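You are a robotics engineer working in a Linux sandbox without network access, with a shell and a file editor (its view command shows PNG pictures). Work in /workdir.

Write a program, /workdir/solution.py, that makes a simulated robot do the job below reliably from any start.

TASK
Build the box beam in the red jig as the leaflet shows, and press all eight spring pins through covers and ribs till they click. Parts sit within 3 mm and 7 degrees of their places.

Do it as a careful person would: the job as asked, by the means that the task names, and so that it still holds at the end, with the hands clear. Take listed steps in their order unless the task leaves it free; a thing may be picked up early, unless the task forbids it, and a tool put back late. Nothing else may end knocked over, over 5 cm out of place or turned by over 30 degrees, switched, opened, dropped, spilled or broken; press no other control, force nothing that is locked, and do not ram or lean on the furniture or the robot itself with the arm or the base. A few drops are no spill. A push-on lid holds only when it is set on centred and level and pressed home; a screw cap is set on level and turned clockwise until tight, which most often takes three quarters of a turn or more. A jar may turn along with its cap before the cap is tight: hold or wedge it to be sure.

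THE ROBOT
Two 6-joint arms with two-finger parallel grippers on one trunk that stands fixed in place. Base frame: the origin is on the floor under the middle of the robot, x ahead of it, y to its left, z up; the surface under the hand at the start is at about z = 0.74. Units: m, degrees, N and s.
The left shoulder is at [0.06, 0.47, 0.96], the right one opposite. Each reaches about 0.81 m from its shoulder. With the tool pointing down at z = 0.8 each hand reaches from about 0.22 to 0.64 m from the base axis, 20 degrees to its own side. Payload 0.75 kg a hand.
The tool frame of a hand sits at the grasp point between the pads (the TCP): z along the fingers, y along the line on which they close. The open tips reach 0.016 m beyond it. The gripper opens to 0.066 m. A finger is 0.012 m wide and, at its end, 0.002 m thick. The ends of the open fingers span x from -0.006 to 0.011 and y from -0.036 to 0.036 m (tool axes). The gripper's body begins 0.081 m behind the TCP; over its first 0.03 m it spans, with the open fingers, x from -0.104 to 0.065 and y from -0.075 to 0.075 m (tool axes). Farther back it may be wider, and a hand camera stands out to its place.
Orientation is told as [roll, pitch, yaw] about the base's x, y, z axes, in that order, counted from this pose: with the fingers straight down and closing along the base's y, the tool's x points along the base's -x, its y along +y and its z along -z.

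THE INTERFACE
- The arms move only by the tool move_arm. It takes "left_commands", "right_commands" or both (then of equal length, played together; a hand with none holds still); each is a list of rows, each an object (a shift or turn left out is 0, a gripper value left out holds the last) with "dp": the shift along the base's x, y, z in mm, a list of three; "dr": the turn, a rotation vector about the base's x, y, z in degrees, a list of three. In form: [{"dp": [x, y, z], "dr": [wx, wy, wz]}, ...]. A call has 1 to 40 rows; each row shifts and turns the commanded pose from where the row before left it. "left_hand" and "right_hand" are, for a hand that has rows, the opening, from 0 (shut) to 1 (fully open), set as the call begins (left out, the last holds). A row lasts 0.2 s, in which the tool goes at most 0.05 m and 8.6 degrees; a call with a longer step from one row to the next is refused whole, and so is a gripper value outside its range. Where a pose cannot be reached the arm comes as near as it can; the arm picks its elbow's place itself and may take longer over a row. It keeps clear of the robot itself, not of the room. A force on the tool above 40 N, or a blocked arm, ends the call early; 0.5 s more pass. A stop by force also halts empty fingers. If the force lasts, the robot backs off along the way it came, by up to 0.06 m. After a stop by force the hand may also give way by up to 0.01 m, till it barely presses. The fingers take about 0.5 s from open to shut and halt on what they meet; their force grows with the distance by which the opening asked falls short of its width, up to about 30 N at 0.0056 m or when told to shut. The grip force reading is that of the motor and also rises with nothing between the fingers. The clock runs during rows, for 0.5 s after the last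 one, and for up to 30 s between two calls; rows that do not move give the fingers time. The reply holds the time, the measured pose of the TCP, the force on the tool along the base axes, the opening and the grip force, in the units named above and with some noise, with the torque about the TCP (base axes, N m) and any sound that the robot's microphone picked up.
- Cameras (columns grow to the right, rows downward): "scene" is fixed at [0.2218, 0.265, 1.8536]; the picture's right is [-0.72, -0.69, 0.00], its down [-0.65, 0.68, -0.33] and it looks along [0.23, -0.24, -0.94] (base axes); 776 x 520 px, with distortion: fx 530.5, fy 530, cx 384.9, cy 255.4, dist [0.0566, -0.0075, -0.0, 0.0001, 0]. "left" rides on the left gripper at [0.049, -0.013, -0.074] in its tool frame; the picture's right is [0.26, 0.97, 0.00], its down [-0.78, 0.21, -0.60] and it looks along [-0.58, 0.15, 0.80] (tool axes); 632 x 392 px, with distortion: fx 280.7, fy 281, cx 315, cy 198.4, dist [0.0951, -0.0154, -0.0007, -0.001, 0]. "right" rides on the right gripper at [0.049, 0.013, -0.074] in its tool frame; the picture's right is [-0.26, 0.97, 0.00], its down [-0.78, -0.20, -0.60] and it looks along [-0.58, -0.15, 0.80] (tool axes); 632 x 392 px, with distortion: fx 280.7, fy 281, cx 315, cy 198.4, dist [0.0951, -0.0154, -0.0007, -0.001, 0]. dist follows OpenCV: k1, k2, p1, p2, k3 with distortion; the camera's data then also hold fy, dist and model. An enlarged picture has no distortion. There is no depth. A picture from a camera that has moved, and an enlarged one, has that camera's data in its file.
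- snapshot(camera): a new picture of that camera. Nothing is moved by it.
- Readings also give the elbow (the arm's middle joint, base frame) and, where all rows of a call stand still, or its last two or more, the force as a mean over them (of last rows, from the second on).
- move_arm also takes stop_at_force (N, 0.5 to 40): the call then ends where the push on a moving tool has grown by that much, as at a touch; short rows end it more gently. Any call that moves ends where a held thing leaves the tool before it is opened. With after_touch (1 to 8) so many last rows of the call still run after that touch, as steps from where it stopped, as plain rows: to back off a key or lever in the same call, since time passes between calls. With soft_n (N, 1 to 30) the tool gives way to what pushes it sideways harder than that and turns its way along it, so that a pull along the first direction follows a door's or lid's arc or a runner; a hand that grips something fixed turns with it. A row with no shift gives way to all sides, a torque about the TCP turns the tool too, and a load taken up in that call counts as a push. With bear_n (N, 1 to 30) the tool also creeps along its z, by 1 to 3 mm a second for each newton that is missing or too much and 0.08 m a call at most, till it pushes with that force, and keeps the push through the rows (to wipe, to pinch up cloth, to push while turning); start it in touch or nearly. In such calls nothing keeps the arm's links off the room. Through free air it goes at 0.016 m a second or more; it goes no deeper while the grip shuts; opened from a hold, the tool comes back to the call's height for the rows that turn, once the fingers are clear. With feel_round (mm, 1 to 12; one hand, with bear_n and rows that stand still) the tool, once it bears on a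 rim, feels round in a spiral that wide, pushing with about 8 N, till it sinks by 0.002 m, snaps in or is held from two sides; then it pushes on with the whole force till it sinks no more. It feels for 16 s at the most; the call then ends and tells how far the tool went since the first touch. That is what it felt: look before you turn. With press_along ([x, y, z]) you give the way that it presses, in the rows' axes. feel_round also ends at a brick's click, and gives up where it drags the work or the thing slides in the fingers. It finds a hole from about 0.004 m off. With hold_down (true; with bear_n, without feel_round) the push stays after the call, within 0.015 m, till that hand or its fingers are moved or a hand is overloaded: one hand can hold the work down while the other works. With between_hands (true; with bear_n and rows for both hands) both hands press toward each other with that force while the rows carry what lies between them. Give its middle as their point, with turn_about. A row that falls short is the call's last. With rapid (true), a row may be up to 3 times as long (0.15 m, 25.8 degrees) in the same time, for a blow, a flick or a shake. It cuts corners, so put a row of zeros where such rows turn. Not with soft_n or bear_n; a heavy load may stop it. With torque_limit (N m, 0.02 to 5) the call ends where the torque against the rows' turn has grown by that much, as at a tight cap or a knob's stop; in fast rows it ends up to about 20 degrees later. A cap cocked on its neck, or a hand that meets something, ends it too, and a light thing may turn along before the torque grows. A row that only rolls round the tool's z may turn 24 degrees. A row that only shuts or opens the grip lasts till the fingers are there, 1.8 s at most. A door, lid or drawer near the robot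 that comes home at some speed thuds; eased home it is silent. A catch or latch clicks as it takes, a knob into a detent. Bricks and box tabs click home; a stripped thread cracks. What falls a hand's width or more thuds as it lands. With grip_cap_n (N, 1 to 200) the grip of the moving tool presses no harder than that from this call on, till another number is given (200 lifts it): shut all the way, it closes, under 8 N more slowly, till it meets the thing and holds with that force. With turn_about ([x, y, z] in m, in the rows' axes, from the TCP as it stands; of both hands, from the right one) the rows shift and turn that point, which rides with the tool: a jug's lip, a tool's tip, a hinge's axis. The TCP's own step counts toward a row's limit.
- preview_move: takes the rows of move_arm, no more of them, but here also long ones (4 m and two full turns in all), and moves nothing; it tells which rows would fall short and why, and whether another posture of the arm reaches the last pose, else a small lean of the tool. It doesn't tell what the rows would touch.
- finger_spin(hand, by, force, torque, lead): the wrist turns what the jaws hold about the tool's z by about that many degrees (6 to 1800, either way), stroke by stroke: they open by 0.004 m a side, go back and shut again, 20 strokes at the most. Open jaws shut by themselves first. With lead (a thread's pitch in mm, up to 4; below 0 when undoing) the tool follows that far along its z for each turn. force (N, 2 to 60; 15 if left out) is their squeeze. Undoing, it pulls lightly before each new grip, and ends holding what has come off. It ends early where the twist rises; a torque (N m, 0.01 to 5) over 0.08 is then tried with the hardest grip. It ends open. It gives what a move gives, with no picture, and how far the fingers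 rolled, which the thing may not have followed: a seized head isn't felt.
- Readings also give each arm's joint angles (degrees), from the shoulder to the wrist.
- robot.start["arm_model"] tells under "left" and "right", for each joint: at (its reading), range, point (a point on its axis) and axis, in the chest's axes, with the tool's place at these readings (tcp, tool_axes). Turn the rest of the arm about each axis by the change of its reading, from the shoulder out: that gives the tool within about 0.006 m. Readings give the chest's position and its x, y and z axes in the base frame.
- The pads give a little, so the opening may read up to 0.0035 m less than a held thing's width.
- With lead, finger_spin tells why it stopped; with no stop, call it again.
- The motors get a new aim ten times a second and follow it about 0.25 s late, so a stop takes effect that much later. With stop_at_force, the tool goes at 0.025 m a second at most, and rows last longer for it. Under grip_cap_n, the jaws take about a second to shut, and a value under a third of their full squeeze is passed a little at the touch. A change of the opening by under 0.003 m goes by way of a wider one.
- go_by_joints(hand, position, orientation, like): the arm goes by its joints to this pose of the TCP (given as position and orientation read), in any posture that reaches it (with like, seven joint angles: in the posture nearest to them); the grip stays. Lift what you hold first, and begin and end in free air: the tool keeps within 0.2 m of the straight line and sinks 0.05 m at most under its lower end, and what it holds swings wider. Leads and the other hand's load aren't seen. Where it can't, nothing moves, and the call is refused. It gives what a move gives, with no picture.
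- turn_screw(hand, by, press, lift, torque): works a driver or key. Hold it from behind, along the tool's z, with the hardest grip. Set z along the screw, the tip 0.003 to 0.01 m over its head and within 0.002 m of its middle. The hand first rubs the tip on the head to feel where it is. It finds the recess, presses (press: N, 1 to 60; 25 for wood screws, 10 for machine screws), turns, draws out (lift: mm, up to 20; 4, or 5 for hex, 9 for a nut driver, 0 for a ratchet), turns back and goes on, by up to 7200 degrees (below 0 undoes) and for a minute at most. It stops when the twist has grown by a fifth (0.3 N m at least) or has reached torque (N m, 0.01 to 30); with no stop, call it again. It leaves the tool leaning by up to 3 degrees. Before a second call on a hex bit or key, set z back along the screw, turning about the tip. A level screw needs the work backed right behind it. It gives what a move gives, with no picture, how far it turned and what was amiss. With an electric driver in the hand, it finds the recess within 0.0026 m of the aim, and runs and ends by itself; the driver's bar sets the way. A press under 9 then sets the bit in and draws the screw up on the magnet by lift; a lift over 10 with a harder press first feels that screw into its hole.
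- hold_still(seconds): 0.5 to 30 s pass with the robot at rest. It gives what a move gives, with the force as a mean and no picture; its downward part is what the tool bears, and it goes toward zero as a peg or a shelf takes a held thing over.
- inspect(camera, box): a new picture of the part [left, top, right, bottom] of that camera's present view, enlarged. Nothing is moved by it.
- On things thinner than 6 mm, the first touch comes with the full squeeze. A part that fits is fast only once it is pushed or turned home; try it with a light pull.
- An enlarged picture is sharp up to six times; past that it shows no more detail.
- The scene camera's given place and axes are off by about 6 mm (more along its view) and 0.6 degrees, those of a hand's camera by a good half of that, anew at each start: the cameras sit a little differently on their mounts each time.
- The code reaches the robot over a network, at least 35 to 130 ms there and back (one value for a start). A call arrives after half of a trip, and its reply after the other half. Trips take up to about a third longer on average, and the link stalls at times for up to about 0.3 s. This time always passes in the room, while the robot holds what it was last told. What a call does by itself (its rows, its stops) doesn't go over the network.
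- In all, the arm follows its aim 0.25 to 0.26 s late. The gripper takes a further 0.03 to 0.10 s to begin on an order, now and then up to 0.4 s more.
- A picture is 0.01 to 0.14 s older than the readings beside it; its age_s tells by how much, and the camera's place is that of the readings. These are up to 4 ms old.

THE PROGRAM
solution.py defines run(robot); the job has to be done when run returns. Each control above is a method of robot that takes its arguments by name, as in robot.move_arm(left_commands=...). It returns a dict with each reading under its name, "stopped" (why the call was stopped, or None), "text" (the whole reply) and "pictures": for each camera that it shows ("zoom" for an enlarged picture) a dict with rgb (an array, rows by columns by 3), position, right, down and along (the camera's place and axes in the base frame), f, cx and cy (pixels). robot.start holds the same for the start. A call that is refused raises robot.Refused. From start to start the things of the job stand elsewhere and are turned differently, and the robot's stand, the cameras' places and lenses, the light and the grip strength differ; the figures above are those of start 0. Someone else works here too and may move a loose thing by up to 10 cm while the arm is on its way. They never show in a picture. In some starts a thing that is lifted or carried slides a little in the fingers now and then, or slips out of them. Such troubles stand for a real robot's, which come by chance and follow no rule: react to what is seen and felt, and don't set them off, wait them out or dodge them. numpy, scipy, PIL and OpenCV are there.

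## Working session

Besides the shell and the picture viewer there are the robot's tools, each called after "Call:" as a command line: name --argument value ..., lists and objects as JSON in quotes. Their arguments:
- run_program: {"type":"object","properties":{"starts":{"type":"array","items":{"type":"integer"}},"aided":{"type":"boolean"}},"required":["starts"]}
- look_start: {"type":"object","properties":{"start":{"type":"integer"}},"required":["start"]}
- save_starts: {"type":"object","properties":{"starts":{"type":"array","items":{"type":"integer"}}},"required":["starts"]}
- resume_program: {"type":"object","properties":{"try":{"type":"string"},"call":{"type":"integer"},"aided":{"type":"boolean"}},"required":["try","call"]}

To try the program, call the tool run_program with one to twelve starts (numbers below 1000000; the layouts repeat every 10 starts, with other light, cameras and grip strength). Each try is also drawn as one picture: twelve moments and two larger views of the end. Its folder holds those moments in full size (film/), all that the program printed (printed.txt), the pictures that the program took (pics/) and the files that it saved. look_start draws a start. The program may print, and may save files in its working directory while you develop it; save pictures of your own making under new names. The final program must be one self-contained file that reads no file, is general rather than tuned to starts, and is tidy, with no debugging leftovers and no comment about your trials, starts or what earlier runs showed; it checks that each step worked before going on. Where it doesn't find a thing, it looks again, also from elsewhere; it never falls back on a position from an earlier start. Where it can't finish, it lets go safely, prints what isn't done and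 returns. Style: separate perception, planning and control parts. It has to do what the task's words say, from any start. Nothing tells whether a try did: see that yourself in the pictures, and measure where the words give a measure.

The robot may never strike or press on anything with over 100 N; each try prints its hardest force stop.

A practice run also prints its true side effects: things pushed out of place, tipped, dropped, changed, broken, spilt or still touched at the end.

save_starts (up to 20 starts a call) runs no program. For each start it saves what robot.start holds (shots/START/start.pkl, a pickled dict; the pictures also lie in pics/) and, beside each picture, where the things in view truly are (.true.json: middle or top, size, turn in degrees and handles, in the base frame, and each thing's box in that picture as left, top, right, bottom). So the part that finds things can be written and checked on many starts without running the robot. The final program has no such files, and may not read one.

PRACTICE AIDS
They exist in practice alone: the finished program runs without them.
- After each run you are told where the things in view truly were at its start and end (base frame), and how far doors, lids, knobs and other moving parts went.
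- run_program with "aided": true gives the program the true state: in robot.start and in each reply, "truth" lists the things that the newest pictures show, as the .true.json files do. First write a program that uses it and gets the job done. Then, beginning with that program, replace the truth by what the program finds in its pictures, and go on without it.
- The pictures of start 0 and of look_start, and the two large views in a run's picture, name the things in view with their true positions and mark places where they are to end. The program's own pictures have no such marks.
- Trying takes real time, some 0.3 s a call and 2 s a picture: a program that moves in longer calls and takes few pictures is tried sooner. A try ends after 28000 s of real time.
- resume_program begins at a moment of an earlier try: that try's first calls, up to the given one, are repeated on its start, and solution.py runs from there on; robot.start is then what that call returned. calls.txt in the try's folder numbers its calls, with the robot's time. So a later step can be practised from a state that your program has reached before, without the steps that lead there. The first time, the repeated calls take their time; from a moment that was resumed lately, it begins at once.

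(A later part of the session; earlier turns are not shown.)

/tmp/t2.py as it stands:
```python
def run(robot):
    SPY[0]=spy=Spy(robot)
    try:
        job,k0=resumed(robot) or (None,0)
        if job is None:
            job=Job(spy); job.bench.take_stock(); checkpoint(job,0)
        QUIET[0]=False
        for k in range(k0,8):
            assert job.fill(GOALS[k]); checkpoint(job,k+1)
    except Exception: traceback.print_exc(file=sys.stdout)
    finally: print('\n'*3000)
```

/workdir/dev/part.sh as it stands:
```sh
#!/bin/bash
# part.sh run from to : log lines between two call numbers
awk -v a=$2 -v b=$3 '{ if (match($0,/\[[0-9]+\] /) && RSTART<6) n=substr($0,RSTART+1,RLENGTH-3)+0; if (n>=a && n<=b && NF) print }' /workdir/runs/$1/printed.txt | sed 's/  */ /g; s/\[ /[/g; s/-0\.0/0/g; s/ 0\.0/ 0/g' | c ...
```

```bash
cd /workdir; cat src/i_job.py
```

```text
# ======================================================================================
# THE JOB
# ======================================================================================

GOALS = ([Goal(CHANNEL, np.eye(4), 13)]
         + [Goal(RIB, level_pose((x, 0, 2), yaw), 44) for x, yaw in ((33, 0), (95, 180), (-33, 180), (-95, 0))]
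         + [Goal(BAFFLE, pose((x, 0, 2)), 44) for x in (128, 0, -128)]
         + [Goal(COVER, pose((x, 0, 40)), 28) for x in (64, -64)]
         + [Goal(PIN, pose((half * x, y, 30.3)), 11.7) for half in (1, -1) for y in (-16.5, 16.5) for x in (94, 34)])
STEPS_PER_GOAL, SETBACKS_PER_GOAL = 70, 14


class Job:
    """Fills the goals in the leaflet's order. Each step is chosen afresh from what is known of the bench."""

    def __init__(self, robot):
        self.bench = Bench(robot)
        self.hands, self.models = Hands(self.bench), [arm.model for arm in self.bench.arms]
        self.at_hand = None

    def open_goals(self):
        return GOALS[len(self.bench.of(None, "set")):]

    def channel(self):
        """The channel's pose in the jig, which leaves it a little play."""
        seat = shifted(self.bench.of(JIG)[0].at, 10 * Z)
        for placed in self.bench.of(CHANNEL, "set"):
            at = max((placed.at @ twin for twin in CHANNEL.twins), key=lambda at: at[:3, 0] @ seat[:3, 0])
            return nudged(seat, np.clip(gap(seat, at), -CHANNEL_PLAY, CHANNEL_PLAY))
        return seat

    def goals_before(self, thing):
        return list(itertools.takewhile(lambda goal: goal.kind is not thing.kind, self.open_goals()))

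    def planner(self, thing):
        earlier = self.goals_before(thing)
        return Planner(self.models, self.open_goals()[len(earlier)], earlier, self.channel(),
                       self.bench.obstacles(thing), self.bench.table_edge)

    def must_move(self, thing):
        """Whether a part whose turn hasn't come is in the way, or would be hard to get at once the beam has grown."""
        bench, channel = self.bench, self.channel()
        shape, at = self.open_goals()[0].filled(channel)
        if thing.state == "perched" or Room([(thing.kind.shape, thing.at)]).clearance(shape, at, 2) < 2:
            return True
        built = [(other.kind.shape, other.at) for other in bench.of(None, "fixed", "set")]
        later = Room(built + [goal.filled(channel) for goal in self.goals_before(thing)])
        if thing.kind is BAFFLE or thing.failures + thing.pushes > 9:
            return False
        cost = taking_cost(self.models, thing.kind, thing.at, later, HARD_TAKING)
        if EASY_TAKING < cost <= HARD_TAKING:
            return taking_cost(self.models, thing.kind, thing.at, bench.room(thing), cost) < cost - 2
        return cost > HARD_TAKING

    def take(self, things):
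        """Picks up the easiest of these parts, or pushes it free if that is hard or has failed. Else gives False."""
        moves = [(self.planner(thing).from_table(thing.at, thing.failures), thing) for thing in things]
        moves.sort(key=lambda pair: pair[0].rank() + 2 * pair[1].failures if pair[0] else 99 + pair[1].failures)
        for move, thing in moves:
            self.at_hand = thing
            cost = move.taking_cost if move and thing.failures % 4 < 3 else np.inf
            hard = cost > EASY_TAKING if thing.state == "loose" and thing.pushes < 3 else np.isinf(cost)
            push = hard and freeing_push(self.models, thing.kind, thing.at, self.bench.room(thing),
                                         self.bench.table_edge, thing.failures % 3 + max(thing.pushes - 3, 0))
            if push and push.cost() + 2 < cost:
                self.hands.push(thing, push)
            elif move:
                self.hands.pick_up(thing, move)
            if push or move:
                return True
        return False

    def deliver(self, arm):
        """Takes a held part to its goal, to the other hand, or to a better place on the table."""
        thing = self.at_hand = arm.load
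        planner = self.planner(thing)
        move = planner.from_hand(arm.model, thing.held_grasp())
        if move is None:
            self.hands.discard(arm)
            self.bench.survey()
        elif move.final:
            self.hands.build_in(arm, planner.goal, move.destination)
        elif move.taker:
            self.hands.hand_over(arm, move)
        else:
            self.hands.set_down(arm, move.destination)

    def advance(self):
        """Takes the next step toward the first open goal."""
        bench, goal = self.bench, self.open_goals()[0]
        home = goal.poses(self.channel())[0]
        for arm in bench.arms:
            if arm.load:
                return self.deliver(arm)
        for thing in bench.of(PIN, "perched"):
            if goal.kind is PIN and (sunk(thing.at, home) or stands_in_hole(thing.at, home) and thing.failures % 4 < 3):
                self.at_hand = thing
                return self.hands.press_home(thing, home)
        for thing in bench.of(None, "perched", "loose"):
            if thing.kind is not goal.kind and self.must_move(thing) and self.take([thing]):
                return
        things = bench.of(goal.kind, "perched") or bench.of(goal.kind, "loose")
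        if not things:
            raise Setback(f"no {goal.kind.name} is to be seen")
        if not self.take(things):
            for thing in things:
                bench.refute(thing)
            raise Setback(f"no hand gets at the {goal.kind.name}")

    def recover(self):
        """After a setback: gets the hands clear, and looks over the table again unless a part is still held.

        A part that keeps failing to go in is put aside if another is missing, which may lie in its way.
        """
        if self.at_hand:
            self.at_hand.failures += 1
        for arm in self.bench.arms:
            if not arm.parked:
                self.hands.back_off(arm)
            if arm.load and arm.load.failures % 3 == 2 and self.bench.of(None, "lost"):
                self.hands.discard(arm)
        if not self.bench.of(None, "held"):
            self.bench.survey()

    def fill(self, goal):
        """Works at a goal; tells whether it got filled."""
        step, setbacks = self.advance, 0
        for _ in range(STEPS_PER_GOAL):
            try:
                step()
                step = self.advance
            except (Setback, ValueError, cv2.error) as setback:
                print(setback)
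                step, setbacks = self.recover, setbacks + 1
            if goal not in self.open_goals() or setbacks > SETBACKS_PER_GOAL:
                break
        return goal not in self.open_goals()

    def leave(self):
        """Lays down whatever is held, and takes the hands away."""
        for _ in range(3):
            try:
                for arm in self.bench.arms:
                    if arm.load:
                        self.hands.back_off(arm)
                    if arm.load:
                        self.hands.discard(arm)
                return self.bench.park(*self.bench.arms)
            except Setback as setback:
                print(setback)


def run(robot):
    job = Job(robot)
    try:
        job.bench.take_stock()
        for goal in GOALS:
            if not job.fill(goal):
                break
    except Setback as setback:
        print(setback)
    job.leave()
    missing = [goal.kind.name for goal in job.open_goals()]
    print("Not done: " + ", ".join(missing) if missing else "The beam is built and all eight pins are home.")
```

```bash
cd /workdir; cat src/h_skills.py
```

```text
# ======================================================================================
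# CONTROL: handling the parts
# ======================================================================================

FINGERTIPS = np.array([2.5, 0, 16])
CHANNEL_STAGES = (13, 4), (10, 4), (0, 11.5)  # heights to aim at on the way down, each with what it may be missed by
WEB_STAGES = (36, 3.5), (27, 4), (21, 4), (17, 4), (8, 3.5), (0, 10.5)
PIN_LEAD = 1.0  # a held pin looks this much farther from its hand's camera than it is
PIN_PROBES = [np.zeros(3)] + [radius * about_z(first + angle)[:, 0] for radius, first in ((2.2, 0), (3.8, 30))
                              for angle in (0, 180, 60, 240, 120, 300)]


class Hands:
    """Picks parts up, passes them on, sets them down and builds them in. A step that fails raises a Setback."""

    def __init__(self, bench):
        self.bench = bench

    def visit(self, thing, side, approach, opening):
        """Brings a hand near a part that lies about, for a close look. Gives the arm and how far the part was off."""
        bench, arm, before = self.bench, self.bench.summon(side), thing.at
        lookout = stand_off(arm.model, shifted(thing.at @ approach, 10 * Z), arm.carried(opening), bench.room())
        arm.travel(lookout, bench.room(), opening)
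        view = arm.look()
        for stand in bench.of(PIN_STAND):
            if Room([(stand.kind.shape, stand.at)]).clearance(thing.kind.shape, thing.at, 25) < 25:
                bench.recognise(view, stand)
        if not bench.recognise(view, thing):
            bench.refute(thing)
            raise Setback(f"the {thing.kind.name} is not where it was")
        thing.sighted = True
        return arm, gap(before, thing.at)

    def reach_down(self, arm, tool, opening, thing, width=0):
        """Lowers the fingers beside a part of some width. If the table would stop one, they close in on the way."""
        landing = (hand_on_table(opening, arm.side, tool)[1] - tool)[2, 3]
        complaint = f"the fingers don't get down beside the {thing.kind.name}"
        arm.glide(shifted(tool, HOVER * Z), shifted(tool, (landing + 11) * Z), opening=opening)
        arm.lower(tool, FINGERTIPS, (landing + 4, landing * (landing > 3)), 3 + landing * (landing <= 3), complaint)
        if landing > 3:
            arm.grip(min(width + 7, opening))
            arm.lower(tool, FINGERTIPS, (1,), landing + 3, complaint)

    def pick_up(self, thing, move):
        """Takes a part. Leaves it if a close look shows that the planned grasp won't do."""
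        arm, surprise = self.visit(thing, move.side, move.approach, move.opening)
        room = self.bench.room(thing)
        if np.linalg.norm(surprise[3:]) > 30 or not move.still_fits(arm.model, thing.kind, thing.at, room):
            return
        tool, thing.haunts = thing.at @ move.approach, [thing.at]
        self.reach_down(arm, tool, move.opening, thing, move.grasp.width)
        self.close_on(arm, thing, move.grasp, move.twist)
        arm.glide(shifted(arm.tool, HOVER * Z))
        self.check_hold(arm, arm.look())

    def push(self, thing, push):
        """Slides a part over the table with the shut fingers."""
        known, (arm, surprise) = thing.sighted, self.visit(thing, push.side, push.approach, 40)
        if np.linalg.norm(surprise) > (6 if known else 1):
            return
        tool, thing.pushes = thing.at @ push.approach, thing.pushes + 1
        self.reach_down(arm, tool, 0, thing)
        for share in np.linspace(0, 1, int(np.linalg.norm(push.way) / 20) + 2)[1:]:
            arm.glide(shifted(tool, share * push.way), free=False)
            if np.linalg.norm(arm.miss(shifted(tool, share * push.way), FINGERTIPS)) > 10:
                raise Setback(f"the fingers stall as they push the {thing.kind.name}")
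        arm.step_to(shifted(tool, push.way), FINGERTIPS, 0, free=False)
        arm.glide(shifted(arm.tool, HOVER * Z - 4 * unit(push.way)), free=False)
        before, thing.at, thing.state, thing.sighted = thing.at, push.outcome, "loose", False
        self.bench.survey()
        thing.failures = thing.failures + 1 if thing.kind.resemble(before, thing.at) else 0

    def close_gently(self, arm, width, skew):
        """Shuts the fingers on a pin, which a hard pinch in the wrong place would shoot away; tells if they sit well.

        Fingers that stall when they come square are dragging on the table, and are raised a little.
        Those that come well askew may wedge the pin lengthwise, so they only just touch it.
        """
        for force in (2.5, 2.5) if abs(skew) > 30 else (5, 8) if skew else (5, 8, 10, 12):
            if arm.width > width + 3:
                if force > 8:
                    arm.nudge(0.7 * Z, free=False)
                arm.grip(0, force)
        return width - 1.7 < arm.width < width + 3

    def close_on(self, arm, thing, grasp, twist=(0, 0)):
        """Shuts the fingers on a part, which turns and shifts it to lie square between them.

        Any hold may be kept on a part that is hard to get at: it serves to bring the part to a better place.
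        """
        opening = arm.opening
        sound = thing.kind is not PIN or self.close_gently(arm, grasp.width, twist[0])
        in_hand = inverse(arm.tool) @ thing.at
        if sound:
            arm.grip(0)
        width = arm.width
        if not (sound and grasp.matches(width)):
            wedged = thing.kind is PIN and width > grasp.width + 3
            if (any(twist) or not grasp.fine) and arm.holds_something() and not wedged:
                arm.hold(thing, in_hand, Grasp(grasp.tool, grasp.point, width, fine=False))
            else:
                arm.grip(opening)
            raise Setback(f"the fingers shut to {width:.0f} mm on the {thing.kind.name}")
        closing, pinched = in_hand[:3, :3] @ grasp.tool[:3, 1], carry(in_hand, grasp.point)
        square = turn(unit(np.cross(closing, Y)) * angle_between(closing, Y))
        arm.hold(thing, pose(pinched * [1, 0, 1], square) @ shifted(in_hand, -pinched), grasp)

    def check_hold(self, arm, view):
        """Sees how the part sits in the fingers now; tells how far it has slid or swung."""
        thing = arm.load
        spreads = [thing.slip_doubt(arm.tool, *slip) for slip in ((0.6, 0.8, 0.6), (3, 6, 2), (8, 25, 4))]
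        screens = [(other.kind.shape, other.at) for other in self.bench.of(None, "set")]
        expected = arm.tool @ thing.in_hand
        fit = likeliest_fit([view], thing.kind, expected, spreads, screens)
        if not (fit.shows(thing.kind, expected) and arm.holds_something()):
            raise Setback(f"the {thing.kind.name} is not seen in the fingers")
        slide = gap(expected, fit.at)
        thing.at, thing.in_hand = fit.at, inverse(arm.tool) @ fit.at
        return max(np.linalg.norm(slide[:3]), np.linalg.norm(slide[3:]))

    def let_go(self, arm, state):
        """Opens the fingers as far as there is room, and lifts the hand off the part."""
        thing, room = arm.load, self.bench.room()
        thing.at, thing.state, arm.load = arm.tool @ thing.in_hand, state, None
        openings = [min(thing.grasp.width + spare, FULL_OPENING) for spare in SPARES + (4,)]
        tools = [shifted(arm.tool, rise * Z) for rise in (0, 10, 24)]
        roomy = [opening for opening in openings
                 if all(room.clearance(hand_shape(opening, arm.side), tool, 2) > 1.5 for tool in tools)]
        arm.grip((roomy + openings[-1:])[0])
        self.withdraw(arm)

    def withdraw(self, arm):
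        above = raised(arm.model, shifted(arm.tool, HOVER * Z), np.zeros((1, 3)), 0)
        arm.glide(above, stand_off(arm.model, above, arm.carried(), self.bench.room(), 25))

    def set_down(self, arm, destination):
        """Puts the held part on the table. Keeps it if it turns out to have slipped far."""
        thing = arm.load
        arm.travel(shifted(destination @ inverse(thing.in_hand), HOVER * Z), self.bench.room())
        if self.check_hold(arm, arm.look()) > 5:
            return
        tool, point = destination @ inverse(thing.in_hand), thing.kind.middle(thing.in_hand)
        arm.glide(shifted(tool, 22 * Z), shifted(tool, 9 * Z))
        arm.step_to(tool, point, 3)
        arm.step_to(tool, point, -1, free=False)
        self.let_go(arm, "loose")
        thing.at = shifted(destination, (thing.kind.middle(thing.at) - thing.kind.middle(destination)) * [1, 1, 0])
        thing.failures = 0

    def discard(self, arm):
        """Lowers a part onto free table, however it sits in the fingers, and lets it go."""
        tool = dropping_tool(arm.model, self.bench.room(), self.bench.table_edge)
        arm.travel(shifted(tool, 75 * Z), self.bench.room())
        for height in range(66, 0, -7):
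            arm.step_to(tool, FINGERTIPS, height, free=False)
            if arm.height(tool, FINGERTIPS) > height + 3.5:
                break
        self.let_go(arm, "lost")

    def back_off(self, arm):
        """After a setback: lifts the hand clear, and sees whether it still holds its part. A stuck part is let go."""
        if arm.load and not arm.holds_something():
            thing, arm.load = arm.load, None
            thing.at, thing.state = arm.tool @ thing.in_hand, "lost"
            thing.haunts.append(thing.at)
        try:
            arm.glide(raised(arm.model, arm.tool, np.zeros((1, 3)), arm.tool[2, 3] + 45), free=False)
        except Setback:
            if not (arm.load and "force" in str(arm.reply["stopped"])):
                raise
            self.let_go(arm, "lost")
        if arm.load:
            try:
                self.check_hold(arm, arm.look())
            except Setback:
                self.discard(arm)

    def hand_over(self, giver, move):
        """Holds the part out; the other hand looks at it, comes along its fingers and takes it."""
        bench, thing, taker = self.bench, giver.load, self.bench.other(giver)
        giver.travel(move.destination @ inverse(thing.in_hand), bench.room())
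        self.check_hold(giver, giver.look())
        tool, opening = thing.at @ move.taker.approach, min(thing.grasp.width + 16, FULL_OPENING)
        taker.travel(shifted(tool, -90 * tool[:3, 2]), bench.room_for(taker), move.taker.opening)
        try:
            taker.glide(shifted(tool, -45 * tool[:3, 2]))
            screens = [(fingers_shape(giver.width), giver.tool)]
            fit = fit_shape([taker.look()], thing.kind.shape, thing.at, doubt(3, 1), screens)
            if fit.support < 0.35:
                raise Setback(f"the {taker.side} hand doesn't see the {thing.kind.name} that is held out")
            thing.at, tool = fit.at, fit.at @ move.taker.approach
            taker.glide(shifted(tool, -25 * tool[:3, 2]), tool)
            taker.nudge(taker.miss(tool, 16 * Z))
            self.close_on(taker, thing, move.taker.grasp)
            giver.load = None
            giver.grip(opening)
        finally:
            idle = taker if giver.load else giver
            idle.glide(shifted(idle.tool, -90 * idle.tool[:3, 2]))
            bench.park(idle)
        self.check_hold(taker, taker.look())

    def look_across(self, holder, destination):
        """The other hand looks at a part that is held over its place, from a side that the holder's camera lacks.

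        Gives the pose to aim at, which makes up for what the holder's camera has got wrong.
        """
        bench, thing, other = self.bench, holder.load, self.bench.other(holder)
        tool = best_view(other.model, thing.kind.middle(thing.at), (240, 300, 380), bench.room_for(other),
                         lambda sight: 5 * (1 - abs(sight @ holder.tool[:3, 1])))
        if tool is None:
            return destination
        other.travel(tool, bench.room_for(other), FULL_OPENING)
        holder.take(other.reply)
        thing.at = holder.tool @ thing.in_hand
        view = bench.true_up(other.look(), destination)
        close = other.look(view.box_round(thing.kind.shape, thing.at, 3))
        close.camera = view.camera
        bench.park(other)
        slip = thing.slip_doubt(holder.tool, 4, 8, 1.0)
        spread = slip + doubt(0.6, 0.3) + doubt_along(thing.at[:3, 3] - close.camera[:3, 3], 3)
        fit = fit_shape([close], thing.kind.shape, thing.at, spread, [(fingers_shape(holder.width), holder.tool)])
        if not fit.shows(thing.kind):
            return destination
        return destination @ inverse(nudged(thing.at, slip @ np.linalg.solve(spread, gap(thing.at, fit.at)))) @ thing.at

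    def aim_at(self, arm, aim, leeway=4.0):
        """Looks at the held part and at the beam; gives a pose in the beam as this arm has to aim at it."""
        view = arm.look()
        if self.check_hold(arm, view) > leeway:
            raise Setback(f"the {arm.load.kind.name} has slid in the fingers")
        return self.bench.seen_place(view, aim)

    def build_in(self, arm, goal, destination):
        """Puts the held part in its place. Keeps it if it turns out to have slipped far."""
        bench, thing = self.bench, arm.load
        above, thing.haunts[1:] = shifted(destination @ inverse(thing.in_hand), (goal.rise + 10) * Z), [destination]
        arm.travel(stand_off(arm.model, above, arm.carried(), bench.room(), 25), bench.room())
        view = arm.look()
        if self.check_hold(arm, view) > 5:
            return
        place, aim, arm.sounds = bench.seen_place(view, destination), destination, []
        if thing.kind is BAFFLE or thing.kind is not CHANNEL and thing.failures % 2:
            aim = self.look_across(arm, destination)
        elif thing.kind is PIN:
            aim = shifted(destination, PIN_LEAD * unit((destination - view.camera)[:3, 3] * [1, 1, 0]))
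        insert = {COVER: self.slip_in, PIN: self.plug_in}.get(thing.kind, self.lower_in)
        insert(arm, goal, place @ inverse(destination) @ aim, aim)
        self.let_go(arm, "perched")
        self.check_set(arm, thing, destination, by_sight=thing.kind is not PIN)

    def lower_in(self, arm, goal, place, aim):
        """Lowers a channel, rib or baffle between its guides, which take it the last bit of the way.

        Ears are kept to the near side of their notches, since an arm that bears on something slides outward.
        """
        thing = arm.load
        near = -1.8 * aim[:3, 0] * (aim[:3, 0] @ arm.model.outward(arm.tool))
        within, stages = (3.0, CHANNEL_STAGES) if thing.kind is CHANNEL else (1.0, WEB_STAGES)
        arm.line_up(place @ inverse(thing.in_hand), thing.in_hand[:3, 3], goal.rise + 3, within)
        tool, foot = self.aim_at(arm, aim) @ inverse(thing.in_hand), thing.in_hand[:3, 3]
        for height, leeway in stages:
            if arm.height(tool, foot) > height + 1:
                arm.step_to(shifted(tool, near * (height > 15)), foot, height, free=False)
            for force in (5, 8, 11):
                if arm.height(tool, foot) > height + leeway:
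                    arm.press(force)
                    self.aim_at(arm, aim)
                    tool = shifted(tool, -arm.miss(tool, foot) * [1, 1, 0])
            if arm.height(tool, foot) > height + leeway:
                raise Setback(f"the {thing.kind.name} is held up, {arm.height(tool, foot):.0f} mm short")

    def slip_in(self, arm, goal, place, aim):
        """A cover has no lead-in. It goes in askew and leans on the farther baffle, then on the far wall.

        That way the shoulder keeps turning one way, and the sagging arm is pushed into the corner, not out of it.
        """
        thing, away = arm.load, aim[:3, 3] - arm.linkage.shoulder
        far_end, far_side = (unit(axis * [1, 1, 0]) * np.sign(axis @ away) for axis in aim[:3, :2].T)

        def askew(along, across, pitch, roll):
            step = np.r_[along * far_end + across * far_side, np.cross(Z, pitch * far_end + roll * far_side)]
            return nudged(place, step) @ inverse(thing.in_hand)

        arm.line_up(askew(-3, -3, 5, 0), thing.in_hand[:3, 3], goal.rise + 12, 1.5)
        place, foot = self.aim_at(arm, aim), thing.in_hand[:3, 3]
        arm.lower(askew(-3, -3, 5, 0), foot, (34, 29), 2.5, "the cover doesn't get past the first baffle")
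        arm.lower(askew(0.8, -3, 5, 0), foot, (25, 19), 2.5, "the cover doesn't get past the second baffle")
        arm.glide(shifted(askew(0, -3, 0, 6), 13 * Z), free=False)
        place, foot = self.aim_at(arm, aim), thing.in_hand[:3, 3]
        arm.lower(askew(0, -3, 0, 6), foot, (9.5, 6), 1.8, "the cover doesn't get past the far wall")
        arm.lower(askew(0, 3.5, 0, 6), foot, (4.5, 2.5), 3.5, "the cover doesn't get down on the ribs")

    def plug_in(self, arm, goal, place, aim):
        """Probes for the hole with the pin's tip, then presses the pin in. A pin that stays out isn't let go."""
        thing = arm.load
        for offset in PIN_PROBES[:7 + 6 * (thing.failures > 1)]:
            arm.line_up(shifted(place, offset) @ inverse(thing.in_hand), thing.in_hand[:3, 3], goal.rise + 4, 0.8)
            place = self.aim_at(arm, aim)
            probe, tip = shifted(place, offset) @ inverse(thing.in_hand), thing.in_hand[:3, 3]
            arm.step_to(probe, tip, goal.rise + 1)
            arm.step_to(probe, tip, goal.rise - 3, free=False)
            arm.press(4)
            arm.press(8)
            if arm.height(probe, tip) < goal.rise - 3:
                break
        else:
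            raise Setback("the pin doesn't find its hole")
        with contextlib.suppress(Setback):
            self.press_in(arm, probe, tip, (11, 14, 17))
        if not ("snap" in arm.sounds or self.may_have_locked(arm, place)):
            raise Setback("the pin doesn't go in")

    def may_have_locked(self, arm, place):
        """Whether the held pin may be so deep in its hole that lifting it would pull the beam apart."""
        try:
            self.check_hold(arm, arm.look())
        except Setback:
            return True
        return sunk(arm.load.at, place)

    def press_in(self, arm, home, point, forces):
        """Bears down on a pin ever harder, till it snaps or a point of the tool has passed its home place.

        A pin snaps a little before it is right down, so one that may have stopped there gets one more press.
        """
        begin = arm.miss(home, point)
        try:
            for force in forces:
                if "snap" in arm.sounds:
                    if arm.height(home, point) > -0.5:
                        arm.press(force)
                    break
                if arm.height(home, point) < -2:
                    break
                if np.linalg.norm((arm.miss(home, point) - begin)[:2]) > 2 + force / 5:
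                    raise Setback("the pin slides aside")
                arm.press(force)
        finally:
            arm.press(0)

    def press_home(self, thing, destination):
        """Pinches the plunger of a pin that stands in its hole, draws it upright, and bears down on its collar."""
        bench = self.bench
        move = pressing_move([arm.model for arm in bench.arms], destination, bench.room(thing))
        if move is None:
            raise Setback("no hand gets at the standing pin")
        arm, standing = bench.summon(move.side), thing.at[2, 3] - destination[2, 3]
        above = shifted(destination @ move.approach, (standing + 10) * Z)
        arm.travel(stand_off(arm.model, above, arm.carried(move.opening), bench.room(), 25), bench.room(), move.opening)
        home = bench.seen_place(arm.look(), destination) @ move.approach
        point = carry(inverse(move.approach), move.grasp.point)
        lean = (carry(thing.at, PIN_COLLAR * Z) - carry(destination, PIN_COLLAR * Z)) * [1, 1, 0]
        over, arm.sounds = shifted(home, lean), []
        arm.line_up(over, point, standing + 10, 1.2)
        arm.lower(over, point, (standing + 5, standing + 1.5), 3, "the fingers don't get down beside the plunger")
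        arm.grip(0)
        try:
            if not arm.holds_something():
                thing.state = "lost"
                raise Setback("the fingers miss the plunger")
            if np.linalg.norm(lean) > 2:
                arm.step_to(home, point, standing + 1, free=False)
            self.press_in(arm, home, point, (8, 11, 14, 17, 20, 24))
        finally:
            arm.grip(move.opening)
        self.withdraw(arm)
        self.check_set(arm, thing, destination)

    def check_set(self, arm, thing, destination, by_sight=True):
        """Looks from two sides, or three if in doubt, whether a part that was let go sits in its place.

        A pin that has snapped is home. A silent one that only looks home is pressed once more before it counts.
        """
        bench, kind = self.bench, thing.kind
        if kind is PIN and "snap" in arm.sounds:
            thing.at, thing.state = destination, "set"
            return
        views, spreads = [bench.true_up(arm.look(), destination)], [doubt(0.6, 0.8), doubt(3, 5), doubt(8, 15)]
        for _ in range(2):
            view = bench.look_at(kind.middle(destination), 45, views)
            views += [bench.true_up(view, destination)] if view else []
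            fit = likeliest_fit(views, kind, destination, spreads, bench.shapes(thing))
            if fit.shows(kind) and kind.agree(fit.at, destination):
                break
        if not fit.shows(kind) or bench.occupied(thing, fit.at):
            thing.state = "lost"
            raise Setback(f"the {kind.name} is not seen in its place")
        if not (by_sight and kind.agree(fit.at, destination)):
            thing.at = fit.at
            raise Setback(f"the {kind.name} isn't home")
        thing.at, thing.state = fit.at if kind is CHANNEL else destination, "set"
```

```bash
cd /workdir; cat src/g_cell.py
```

```text
# ======================================================================================
# CONTROL: what is known of the table, and how the robot looks for it
# ======================================================================================

SURVEYED = np.array([200, -680]), np.array([900, 680])
SEARCHED = [np.array([x, side * y, TABLE]) for side in (-1, 1)
            for x, y in ((400, 110), (650, 110), (720, 350), (560, 520), (400, 350))]
JIG_NOOKS = np.array([(190, 0, 0), (-190, 0, 0), (0, 70, 0), (0, -70, 0)])


class Thing:
    """A thing on the bench. It is loose on the table, held, set in the beam, perched on something, fixed, or lost.

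    Its haunts are where it is looked for if it slips: where it was taken from, where it was going, where it was lost.
    """

    def __init__(self, kind, at, state="loose"):
        self.kind, self.at, self.state = kind, at, state
        self.in_hand, self.grasp, self.haunts = None, None, []
        self.failures, self.pushes, self.sighted = 0, 0, False

    def lies(self):
        return self.state not in ("held", "lost")

    def settle(self, at):
        """Takes a pose that a hand's camera has found."""
        self.at, self.state, self.sighted = self.kind.tidy(at), "loose" if self.kind.lies_flat(at) else "perched", True

    def held_grasp(self):
        return Grasp(inverse(self.in_hand), self.grasp.point, self.grasp.width, 0, self.grasp.fine)

    def slip_doubt(self, tool, slide, swing, side):
        """Doubt about a held part, which may slide and swing between the pads, but only a little across them."""
        lever = -(tool @ self.in_hand)[:3, :3] @ self.grasp.point
        return doubt((slide, side / 3 + 0.1, slide), (side, swing, side), tool, lever)


def covered(view, things):
    """The pixels that these things take up."""
    taken = np.zeros(view.seen.shape, bool)
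    for thing in filter(Thing.lies, things):
        rim = 1 if thing.state == "loose" else 7
        taken |= cv2.dilate(silhouette(view, thing.kind.shape, thing.at), np.ones((rim, rim))) > 0
    return taken


class Bench:
    """The two arms, the cameras, and the things that they have found."""

    def __init__(self, robot):
        self.robot = robot
        self.arms = [Arm(robot, "left"), Arm(robot, "right")]
        self.things, self.table_edge, self.refuted = [], 290.0, []
        self.scene = View(robot.start["pictures"]["scene"])

    def of(self, kind, *states):
        """The things of a kind, or of any if it is None, that are in one of the states, or in any if none is named."""
        return [thing for thing in self.things
                if kind in (None, thing.kind) and thing.state in (states or (thing.state,))]

    def shapes(self, *left_out):
        return [(thing.kind.shape, thing.at) for thing in self.things if thing not in left_out and thing.lies()]

    def obstacles(self, *left_out):
        return self.shapes(*left_out) + [(PLATFORM, np.eye(4))]

    def room(self, *left_out):
        return Room(self.obstacles(*left_out))

    def other(self, arm):
        return self.arms[arm is self.arms[0]]

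    def room_for(self, arm):
        other = self.other(arm)
        return Room(self.obstacles() + [(shape, other.tool @ at) for shape, at in other.carried()])

    def park(self, *arms):
        for arm in arms:
            arm.park(self.room_for(arm))

    def summon(self, side):
        """The arm of that side, once the other is out of its way."""
        arm = self.arms[side == "right"]
        self.park(self.other(arm))
        return arm

    def look_at(self, target, slope, earlier_views=()):
        """A hand's picture of a place from about that many degrees above the table, from a new side if it can be."""
        sights = [unit(target - view.camera[:3, 3]) for view in earlier_views]

        def dislike(sight):
            repeats = sum(max(4 - angle_between(sight, earlier) / 10, 0) for earlier in sights)
            return ((90 - angle_between(sight, -Z) - slope) / 20) ** 2 + repeats

        for arm in sorted(self.arms, key=lambda arm: np.linalg.norm(target - arm.linkage.shoulder) + 250 * arm.parked):
            tool = best_view(arm.model, target, (170, 230, 310), self.room(), dislike)
            if tool is not None:
                self.summon(arm.side).travel(tool, self.room(), FULL_OPENING)
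                return arm.look()
        return None

    def recognise(self, view, thing):
        """Takes the pose of a thing that lies about from a hand's picture; tells whether it was there."""
        kind, screens = thing.kind, self.shapes(thing)
        if thing.state == "perched":
            fit = likeliest_fit([view], kind, thing.at, [doubt(1, 1.5), doubt(3, 6)], screens)
        else:
            fit = resting_fit(view, kind, thing.at, screens)
        there = fit.shows(kind, thing.at)
        if there:
            thing.at = kind.tidy(fit.at)
        doubtful = not fit.shows(kind) or thing.state == "loose" and buried(kind, fit.at, screens) > 4
        if doubtful and (kind in PLATES or thing.state == "perched"):
            for fit in self.leaning_fits(view, thing, kind.middle(thing.at), 70)[:1]:
                if fit.merit > 0.48:
                    thing.settle(fit.at)
                    return True
        return there

    def occupied(self, thing, at):
        """Whether another thing of the same kind is known to be there."""
        return any(thing.kind.overlap(at, other.at)
                   for other in self.of(thing.kind) if other is not thing and other.lies())

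    def refute(self, thing):
        """Gives a thing up for lost; only a hand's camera may find it in the same place again."""
        thing.state = "lost"
        self.refuted.append((thing.kind, thing.at))

    def seen_place(self, view, place):
        """Where a pose in the beam lies for this picture's arm, going by the jig and by what is built."""
        marks = [thing for thing in self.of(JIG) + self.of(None, "set") if thing.kind is not PIN]
        screens = [(thing.kind.shape, thing.at)
                   for thing in self.of(None, "held", "loose", "perched") + self.of(PIN, "set")]
        beam = joined([(thing.kind.shape, inverse(place) @ thing.at) for thing in marks])
        fit = fit_shape([view], beam, place, doubt(1.5, 0.3), screens)
        return fit.at if fit.shows(JIG) else place

    def true_up(self, view, place):
        """The view, with its camera moved so that the beam round that place is seen where it is."""
        view.camera = place @ inverse(self.seen_place(view, place)) @ view.camera
        return view

    def scene_views(self, low, high):
        """Enlarged pictures of the scene camera that cover a patch of the table."""
        grid = np.stack(np.meshgrid(*(np.arange(a, b, 20.0) for a, b in zip(low, high)), [TABLE]), -1).reshape(-1, 3)
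        pixels = self.scene.project(grid)
        pixels = pixels[self.scene.shows(pixels)]
        distance = np.linalg.norm(np.median(grid, axis=0) - self.scene.camera[:3, 3])
        size = self.scene.size * min(0.8 * self.scene.f / distance, 1.0)
        views = []
        while len(pixels):
            corner = np.clip(pixels[pixels[:, 0].argmin()] - 20, 0, None)
            corner[1] = pixels[pixels[:, 0] < corner[0] + size[0] - 20, 1].min() - 20
            corner = np.clip(corner, 0, self.scene.size - size)
            box = np.r_[corner, corner + size].astype(int).tolist()
            views.append(View(self.robot.inspect(camera="scene", box=box)["pictures"]["zoom"], self.scene.camera))
            first = np.where(corner > 0, corner + 8, -1)
            last = np.where(corner + size < self.scene.size - 1, corner + size - 8, 1e4)
            pixels = pixels[~((pixels > first) & (pixels < last)).all(1)]
        return views

    def calibrate(self, jig):
        """Each hand looks at the jig and at its own fingers from several sides. Gives the jig's true pose."""
        calibration = Calibration([arm.model for arm in self.arms], jig)
        for arm in self.arms:
            outward = 1 if arm.side == "left" else -1
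            for tilt, swing, roll, opening in ((5, 0, 0, 66), (25, -40, -60, 50), (35, 0, -140, 66),
                                               (45, 25, 120, 36), (20, 45, 70, 66), (30, -35, 160, 50)):
                target = calibration.jig()[:3, 3] + 50 * outward * Y
                tool = viewpoint(arm.model, target, 230, tilt, outward * swing, outward * roll)
                arm.travel(tool, self.room(), opening)
                view = arm.look()
                view.camera, view.screens = np.eye(4), []
                fit = fit_shape([view], fingers_shape(arm.width), arm.model.told_fingers, doubt(4.5, 0.35))
                if fit.support > 0.5:
                    calibration.see_fingers(arm.model, fit)
                view.camera, view.screens = arm.model.camera(arm.q), [(fingers_shape(arm.width), arm.tool)]
                spread = calibration.expected_doubt(arm.model, arm.q)
                fit = fit_shape([view], JIG.shape, calibration.jig(), spread, tries=10)
                if fit.support > 0.5:
                    calibration.see_jig(arm.model, arm.q, inverse(view.camera) @ fit.at, fit.spread)
            self.park(arm)
        return calibration.jig()

    def close_views(self, places):
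        """The hands' pictures of some places, each with its place; they are taken only when asked for.

        A place that comes again is seen from another side.
        """
        views = {}
        for place in places:
            earlier = views.setdefault(tuple(place), [])
            view = self.look_at(place, 55 if earlier else 70, earlier)
            if view is not None:
                earlier.append(view)
                yield view, place

    def find_jig(self, top):
        """The jig's rough pose: in this top view or, failing that, in a picture of a hand's camera."""
        close_tops = (from_above(view, place, 300) for view, place in self.close_views(SEARCHED))
        for view in itertools.chain([top], close_tops):
            for fit in find_resting(view, self.unexplained(view, colour_masks(view), JIG), JIG):
                return fit.at
        raise Setback("the jig is not to be seen")

    def take_stock(self):
        """Finds the jig, calibrates arms and scene camera on it, and finds everything else."""
        self.park(*self.arms)
        views = self.scene_views(*SURVEYED)
        top = top_view(views, *SURVEYED, 0.8)
        self.add_leaflet(top, colour_masks(top))
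        rough_jig = self.find_jig(top)
        seen = fit_shape([top], JIG.shape, rough_jig, doubt((8, 8, 12), (0.1, 0.1, 1))).at
        jig = self.calibrate(rough_jig)
        self.scene.camera = shifted(self.scene.camera, (TABLE - seen[2, 3]) * Z)
        self.scene.camera = jig @ inverse(level_pose((*seen[:2, 3], TABLE), yaw_of(seen))) @ self.scene.camera
        for view in views:
            view.camera = self.scene.camera
        self.things = []
        self.first_survey(top_view(views, *SURVEYED, 0.8), jig)
        self.search()

    def add_leaflet(self, top, masks):
        leaflet = find_leaflet(top, masks)
        if leaflet is not None:
            self.things.append(Thing(LEAFLET, leaflet, "fixed"))

    def unexplained(self, view, masks, kind):
        """The pixels of a kind's colour that no known thing takes up. Things may lie on the jig, pins on anything."""
        others = [thing for thing in self.things
                  if (thing.kind in (LEAFLET, PIN) if kind is PIN else thing.kind is not JIG)]
        return masks[kind.colour] & ~covered(view, others)

    def first_survey(self, top, jig):
        masks = colour_masks(top)
        self.table_edge = find_table_edge(top)
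        self.add_leaflet(top, masks)
        self.things.append(Thing(JIG, jig, "fixed"))
        for fit in find_resting(top, self.unexplained(top, masks, PIN_STAND), PIN_STAND)[:1]:
            self.things.append(Thing(PIN_STAND, fit.at, "fixed"))
        for fit in find_resting(top, self.unexplained(top, masks, FULL_RACK), FULL_RACK)[:1]:
            self.things += [Thing(RACK, fit.at, "fixed")] + [Thing(BAFFLE, fit.at @ slot) for slot in RACK_SLOTS]
        for kind in (CHANNEL, RIB, BAFFLE, COVER, PIN):
            self.things += [Thing(kind, np.eye(4), "lost") for _ in range(kind.count - len(self.of(kind)))]
        self.find_lost(top, masks)

    def find_lost(self, view, masks, refuted=()):
        """Gives the lost things the places at which the picture shows things of their kind, but for refuted ones.

        A thing keeps the pose that a hand's camera has found if the picture agrees with it.
        """
        for kind in (CHANNEL, RIB, BAFFLE, COVER, PIN):
            for rests in (kind.rests[:1], kind.rests[1:]):
                if not (rests and self.of(kind, "lost")):
                    continue
                for fit in find_resting(view, self.unexplained(view, masks, kind), kind, rests, self.shapes()):
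                    lost, clear = self.of(kind, "lost"), fit.merit > (0.38 if kind is PIN else 0.52)
                    taken = [at for other, at in refuted if other is kind]
                    taken += [thing.at for thing in self.of(kind) if thing.lies()]
                    if lost and clear and not any(kind.overlap(fit.at, at) for at in taken):
                        thing = min(lost, key=lambda thing: kind.apart(thing.at, fit.at))
                        thing.state, thing.sighted = "loose", thing.sighted and kind.resemble(thing.at, fit.at)
                        thing.at = thing.at if thing.sighted else kind.tidy(fit.at)

    def colour_weights(self, view, thing):
        """How far each pixel of a hand's picture speaks for a small part being there. The fingers say nothing."""
        kind = thing.kind
        view.seen = cv2.dilate(silhouette(view, *view.screens[0]), np.ones((9, 9))) == 0
        known = covered(view, [other for other in self.things
                               if other is not thing and other.kind in (kind, PIN, RACK, LEAFLET)])
        for jig in self.of(JIG) * (kind is BAFFLE):
            known |= cv2.dilate(silhouette(view, jig_blocks(), jig.at), np.ones((7, 7))) > 0
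        return (np.where(shade_mask(view, kind), np.where(known, 0.1, 1), -0.7) * view.seen).astype(np.float32)

    def leaning_fits(self, view, thing, place, reach, hints=()):
        """The best few distinct fits of a thing that needn't lie flat.

        They start from its haunts and other hints, from its last pose, and from where its colour is left over.
        """
        kind, screens = thing.kind, self.shapes(thing)
        others = [other for other in self.of(kind) + self.of(LEAFLET) + self.of(RACK) if other is not thing]
        spreads = [doubt(1, 1.5), doubt(4, 6)]
        fits = [likeliest_fit([view], kind, at, spreads, screens) for at in [*thing.haunts, *hints]]
        if kind in PLATES:
            top = from_above(view, place, reach)
            left_over = colour_masks(top)[kind.colour] & ~covered(top, others)
            fallen = shifted(thing.at, buried(kind, thing.at, screens) * Z)
            guesses = [thing.at] if kind is CHANNEL else kind.flips(thing.at)
            guesses += [fallen] + colour_guesses(top, left_over, kind)
            fits += [leaning_fit(view, kind, guess, screens) for guess in guesses]
        if kind is not CHANNEL:
            weights = self.colour_weights(view, thing)
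            fits += tumbled_fits(view, weights, kind, place, reach, screens)
            for fit in fits:
                fit.merit += max(colour_match(view, weights, kind, fit.at) - 0.4, 0) / 4
        best, fewest = [], 38 if kind is PIN else 60
        for fit in sorted(fits, key=lambda fit: -fit.merit):
            sound = fit.points > fewest and fit.firmness > 0.22 and not self.occupied(thing, fit.at)
            if sound and not any(kind.alike(fit.at, other.at) for other in best):
                best.append(fit)
        return best[:3]

    def find_leaning(self, view, thing, place):
        """A thing in an odd pose is easily mistaken, so a look from another side has to bear the last one out."""
        kind, views, fits = thing.kind, [view], self.leaning_fits(view, thing, place, 200)
        while fits and fits[0].merit > 0.42 and len(views) < 3:
            middle = kind.middle(fits[0].at)
            views.append(self.look_at(middle, 50, views))
            if views[-1] is None:
                return
            earlier, fits = fits, self.leaning_fits(views[-1], thing, middle, 60, [fit.at for fit in fits])
            pairs = [(one.merit + two.merit, max(one, two, key=lambda fit: fit.merit))
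                     for one in earlier for two in fits if two.merit > 0.4 and kind.alike(one.at, two.at)]
            merit, fit = max(pairs, key=lambda pair: pair[0], default=(0, None))
            if merit > 0.93:
                return thing.settle(fit.at)

    def survey(self):
        """Finds the loose things anew, but for the baffles, which stand nearly edge-on to the scene camera."""
        self.park(*self.arms)
        top = top_view(self.scene_views(*SURVEYED), *SURVEYED, 0.8)
        for thing in self.of(None, "loose"):
            if thing.kind is not BAFFLE:
                thing.state = "lost"
        self.find_lost(top, colour_masks(top), self.refuted)
        self.search()

    def search(self):
        """Looks for the lost things with the hands' cameras: where they may have fallen, then all over the table.

        Last come the places round the jig, which hides small things from most sides.
        """
        traces = [thing.kind.middle(at) for thing in self.of(None, "lost") for at in [thing.at] + thing.haunts]
        traces = [np.r_[trace[:2], TABLE + 30] for trace in traces if trace[2] > TABLE - 10]
        nooks = [carry(jig.at, nook) for jig in self.of(JIG) for nook in JIG_NOOKS]
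        places = itertools.takewhile(lambda _: self.of(None, "lost"), traces + SEARCHED + 2 * (traces + nooks))
        for view, place in self.close_views(places):
            top = from_above(view, place, 200)
            self.find_lost(top, colour_masks(top))
            for thing in self.of(None, "lost"):
                self.find_leaning(view, thing, place)
```

```bash
cd /workdir; dev/part.sh 056_start139 505 620 200 | grep -v 'glide\|seen_pl' | head -150
```

```text
 [505] hold #0 0.53/0.49 0.57/0.49 d [0.2 0.1 -0.1 0.1 -0.1 0]
 [506] step h13 [0.6 -0.1 12.6] rot 0.8
 [507] step h9 [1.6 -0.9 10.6] rot 0.6
 [508] press 4 at [564.8 103.8 834.2] F [-2.0 3.0 4.1] w 12.6
 [509] press 8 at [564.6 104.0 832.4] F [2.3 -2.2 7.6] w 12.7
 [510] press 11 at [563.4 104.5 828.6] F [-1.8 2.6 9.2] w 12.7
 [511] move_arm: heard: snap
 [511] press 14 at [563.2 105.2 823.8] F [0.0 0.5 14.7] w 12.7
 [512] press 0 at [563.2 105.0 824.0] F [3.3 -2.1 -2.4] w 12.7
 [513] grip 32 -> 32.0 force 0
=== checkpoint call 514 (goal 11) t=1242 cpu=139
PICK pin [345. 48. 746.] by left t44L o32 w12 sk[0 0] cost 2.7 final True
 [516] resting_fit 0.55/0.51 n78 d [0.5 -1.7 -0.1 0 -0.2 -0.4]
 [516] resting_fit 0.35/0.31 n75 d [1.7 -0.1 0.4 -0.1 1.1 -1.6]
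 [518] step h4 [0.2 0.1 4.3] rot 0.1
 [519] step h0 [0.4 0.2 0] rot 0.2
 [520] grip 0 -> 13.4 force 5.4
 [521] grip 0 -> 12.6 force 26.2
 [523] hold #0 0.51/0.47 0.57/0.56 d [0.3 0.1 0.9 0 0 -0.1]
BUILD IN pin [34. -16.5 30.3] by left t43H bend 51
 [526] hold #2 0.46/0.40 0.50/0.45 0.64/0.62 d [9.6 -3.1 -5.9 -3.1 -11.6 0.5]
BUILD IN pin [34. -16.5 30.3] by left t31H bend 48
 [530] hold #0 0.64/0.55 0.65/0.56 d [-0.1 0.1 -0.1 0 0 0]
 [532] step h20 [0.1 0.4 19.8] rot 0.2
 [533] step h16 [-0.3 0.2 15.1] rot 0.2
 [534] hold #0 0.67/0.57 0.70/0.60 d [0.0 -0.1 -0.1 0 0 0]
 [535] step h13 [-1.1 0.2 11.1] rot 0.4
 [536] step h9 [-0.4 -0.2 9.3] rot 0.4
 [537] press 4 at [565.1 52.1 834.5] F [5.5 -3.1 4.6] w 12.6
 [538] press 8 at [565.3 51.7 834.1] F [-4.0 3.6 8.6] w 12.6
 [539] press 11 at [565.2 50.7 833.5] F [-1.5 0.8 12.2] w 12.6
 [540] press 14 at [565.3 49.3 832.0] F [3.1 -3.8 16.8] w 12.9
 [541] press 17 at [565.8 48.0 830.4] F [4.6 -3.5 20.4] w 12.9
 [542] press 0 at [565.8 47.8 830.4] F [3.1 -2.6 -1.4] w 12.9
 [543] hold #1 0.37/0.32 0.45/0.39 0.46/0.42 d [-0.3 -0.5 0.1 1.0 1.1 0]
 [544] grip 32 -> 31.7 force 0.1
 [549] look_at [571. 44. 803.] from [-161. 56. 164.]
 [549] set #1 0.13/0.04 0.20/0.10 0.23/0.14 d [-1.5 -5.4 -3.3 10.4 -4.5 0]
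 [551] look_at [571. 44. 803.] from [-50. 167. 151.]
 [551] set #1 0.14/0.05 0.19/0.11 0.22/0.09 d [-1.0 -3.6 0.1 4.6 -4.3 0]
!! [551] the pin is not seen in its place
the pin is not seen in its place
SURVEY pin[674 -445 747] pin[351 -375 746] pin[647 -229 746] pin[694 -194 746] pin[427 -393 747] pin[590 22 755] pin[493 -43 747]
PICK pin [351. -375. 746.] by right t34H o32 w12 sk[0 0] cost 3.1 final True
 [564] resting_fit 0.53/0.48 n95 d [0.5 -2.4 -0.3 0.2 0 -0.7]
 [564] resting_fit 0.38/0.28 n92 d [1.2 -1.7 -0.2 -0.2 0 -1.1]
 [566] step h4 [0.2 -0.1 4.4] rot 0.7
 [567] step h0 [-1.7 -1.3 -0.8] rot 0.1
 [568] grip 0 -> 13.4 force 6.5
 [569] grip 0 -> 12.8 force 29.5
 [571] hold #0 0.50/0.44 0.51/0.43 0.51/0.44 d [-0.1 0 -0.1 0.1 0 -0.1]
BUILD IN pin [34. -16.5 30.3] by right t53L bend 33
 [574] hold #1 0.51/0.41 0.63/0.57 d [2.2 0.4 -2.7 -0.1 -0.1 0]
 [576] step h20 [0 0.5 21.8] rot 0.3
 [577] step h16 [0.9 2.0 21.8] rot 0.4
 [579] step h20 [1.0 -0.9 21.9] rot 0.4
 [580] step h16 [3.0 0.8 20.9] rot 0.6
 [582] step h20 [-2.3 -1.0 13.4] rot 0.9
 [583] step h16 [-1.2 0.2 13.1] rot 0.8
 [585] step h20 [0.4 0 19.2] rot 0.5
 [586] step h16 [0 0.6 16.7] rot 0.5
 [587] hold #1 0.53/0.42 0.62/0.54 d [-2.2 -1.4 0.2 -2.0 3.5 0]
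!! [587] the pin has slid in the fingers
the pin has slid in the fingers
 [589] hold #0 0.59/0.55 0.59/0.55 d [0.0 0 0 -0.1 0 0]
BUILD IN pin [34. -16.5 30.3] by right t57L bend 39
 [591] hold #0 0.59/0.54 0.58/0.54 d [0 0 0 -0.1 0.1 0]
 [595] look_across 0.51/0.48 n98 d [-1.7 -2.0 0.5 -0.3 0.5 0]
 [597] step h20 [0.1 0.5 19.9] rot 0.2
 [598] step h16 [-1.1 1.7 16.5] rot 0.3
 [600] step h20 [2.4 -0.6 22.5] rot 0.7
 [601] step h16 [-0.6 1.0 14.4] rot 0.7
 [603] step h20 [-0.7 -1.2 16.1] rot 0.6
 [604] step h16 [-0.9 0 14.5] rot 0.6
 [606] step h20 [-0.9 -0.7 18.3] rot 0.5
 [607] step h16 [-0.4 -0.5 15.4] rot 0.5
 [608] hold #0 0.57/0.42 0.60/0.50 d [-0.1 -0.2 0.3 -0.2 0.1 0]
 [609] step h13 [0.2 0.9 14.4] rot 0.6
 [610] step h9 [1.8 1.4 13.9] rot 0.4
 [611] press 4 at [562.7 43.9 836.3] F [-2.9 -3.0 6.3] w 12.8
 [612] press 8 at [563.6 43.3 835.4] F [-1.1 -2.6 8.1] w 12.8
 [614] step h20 [-0.3 -0.2 18.7] rot 0.3
 [615] step h16 [-0.2 -0.5 16.5] rot 0.4
 [616] hold #0 0.52/0.28 0.58/0.42 d [-0.1 0 0 0 0 0]
 [617] step h13 [0.5 0 14.1] rot 0.4
 [618] step h9 [2.0 0.7 14.0] rot 0.5
 [619] press 4 at [565.2 43.9 835.1] F [-1.3 -1.9 6.5] w 12.8
 [620] press 8 at [565.2 44.2 834.9] F [3.1 4.6 6.9] w 12.8
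```

```bash
cd /workdir; ls runs/056_start139 | head -100 | tr '\n' ' '; ls runs/056_start139/pics | wc -l; cat dev/t2.py | head -150
```

```text
calls.txt ck_111.pkl ck_138.pkl ck_190.pkl ck_263.pkl ck_324.pkl ck_353.pkl ck_401.pkl ck_44.pkl ck_451.pkl ck_487.pkl ck_514.pkl ck_86.pkl film film.png fits.pkl moves.pkl pics printed.txt solution.py v047.jpg v054.jpg v056.jpg v066.jpg v072.jpg v074.jpg v078.jpg v084.jpg v086.jpg v088.jpg v094.jpg v096.jpg v100.jpg v109.jpg v111.jpg v114.jpg v120.jpg v123.jpg v127.jpg v136.jpg v138.jpg v140.jpg v146.jpg v149.jpg v159.jpg v165.jpg v167.jpg v177.jpg v184.jpg v188.jpg v190.jpg v195.jpg v201.jpg v204.jpg v214.jpg v220.jpg v223.jpg v227.jpg v230.jpg v232.jpg v234.jpg v236.jpg v238.jpg v241.jpg v244.jpg v251.jpg v260.jpg v263.jpg v268.jpg v274.jpg v276.jpg v279.jpg v282.jpg v286.jpg v293.jpg v295.jpg v297.jpg v299.jpg v301.jpg v304.jpg v307.jpg v311.jpg v318.jpg v322.jpg v324.jpg v326.jpg v332.jpg v334.jpg v336.jpg v338.jpg v342.jpg v351.jpg v353.jpg v355.jpg v361.jpg v364.jpg v368.jpg v376.jpg v379.jpg v382.jpg 398
SETBACKS_PER_GOAL=7; KEEP[0]=True
def run(robot):
    SPY[0]=spy=Spy(robot); t0=time.time()
    try:
        job,k0=resumed(robot) or (None,0)
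        if job is None:
            job=Job(spy); job.bench.take_stock(); print(' '.join('%s%s%s'%(t.kind.name[:3],t.kind.middle(t.at).round().astype(int),'LOST' if t.state=='lost' else '') for t in job.bench.things)); checkpoint(job,0)
        QUIET[0]=False
        for k in range(k0,18):
            if not job.fill(GOALS[k]): break
            checkpoint(job,k+1)
        job.leave()
        print('RESULT',18-len(job.open_goals()),'calls',spy.n,'real %.0f'%(time.time()-t0))
    except Exception: traceback.print_exc(file=sys.stdout)
    finally: print('\n'*3000)
```

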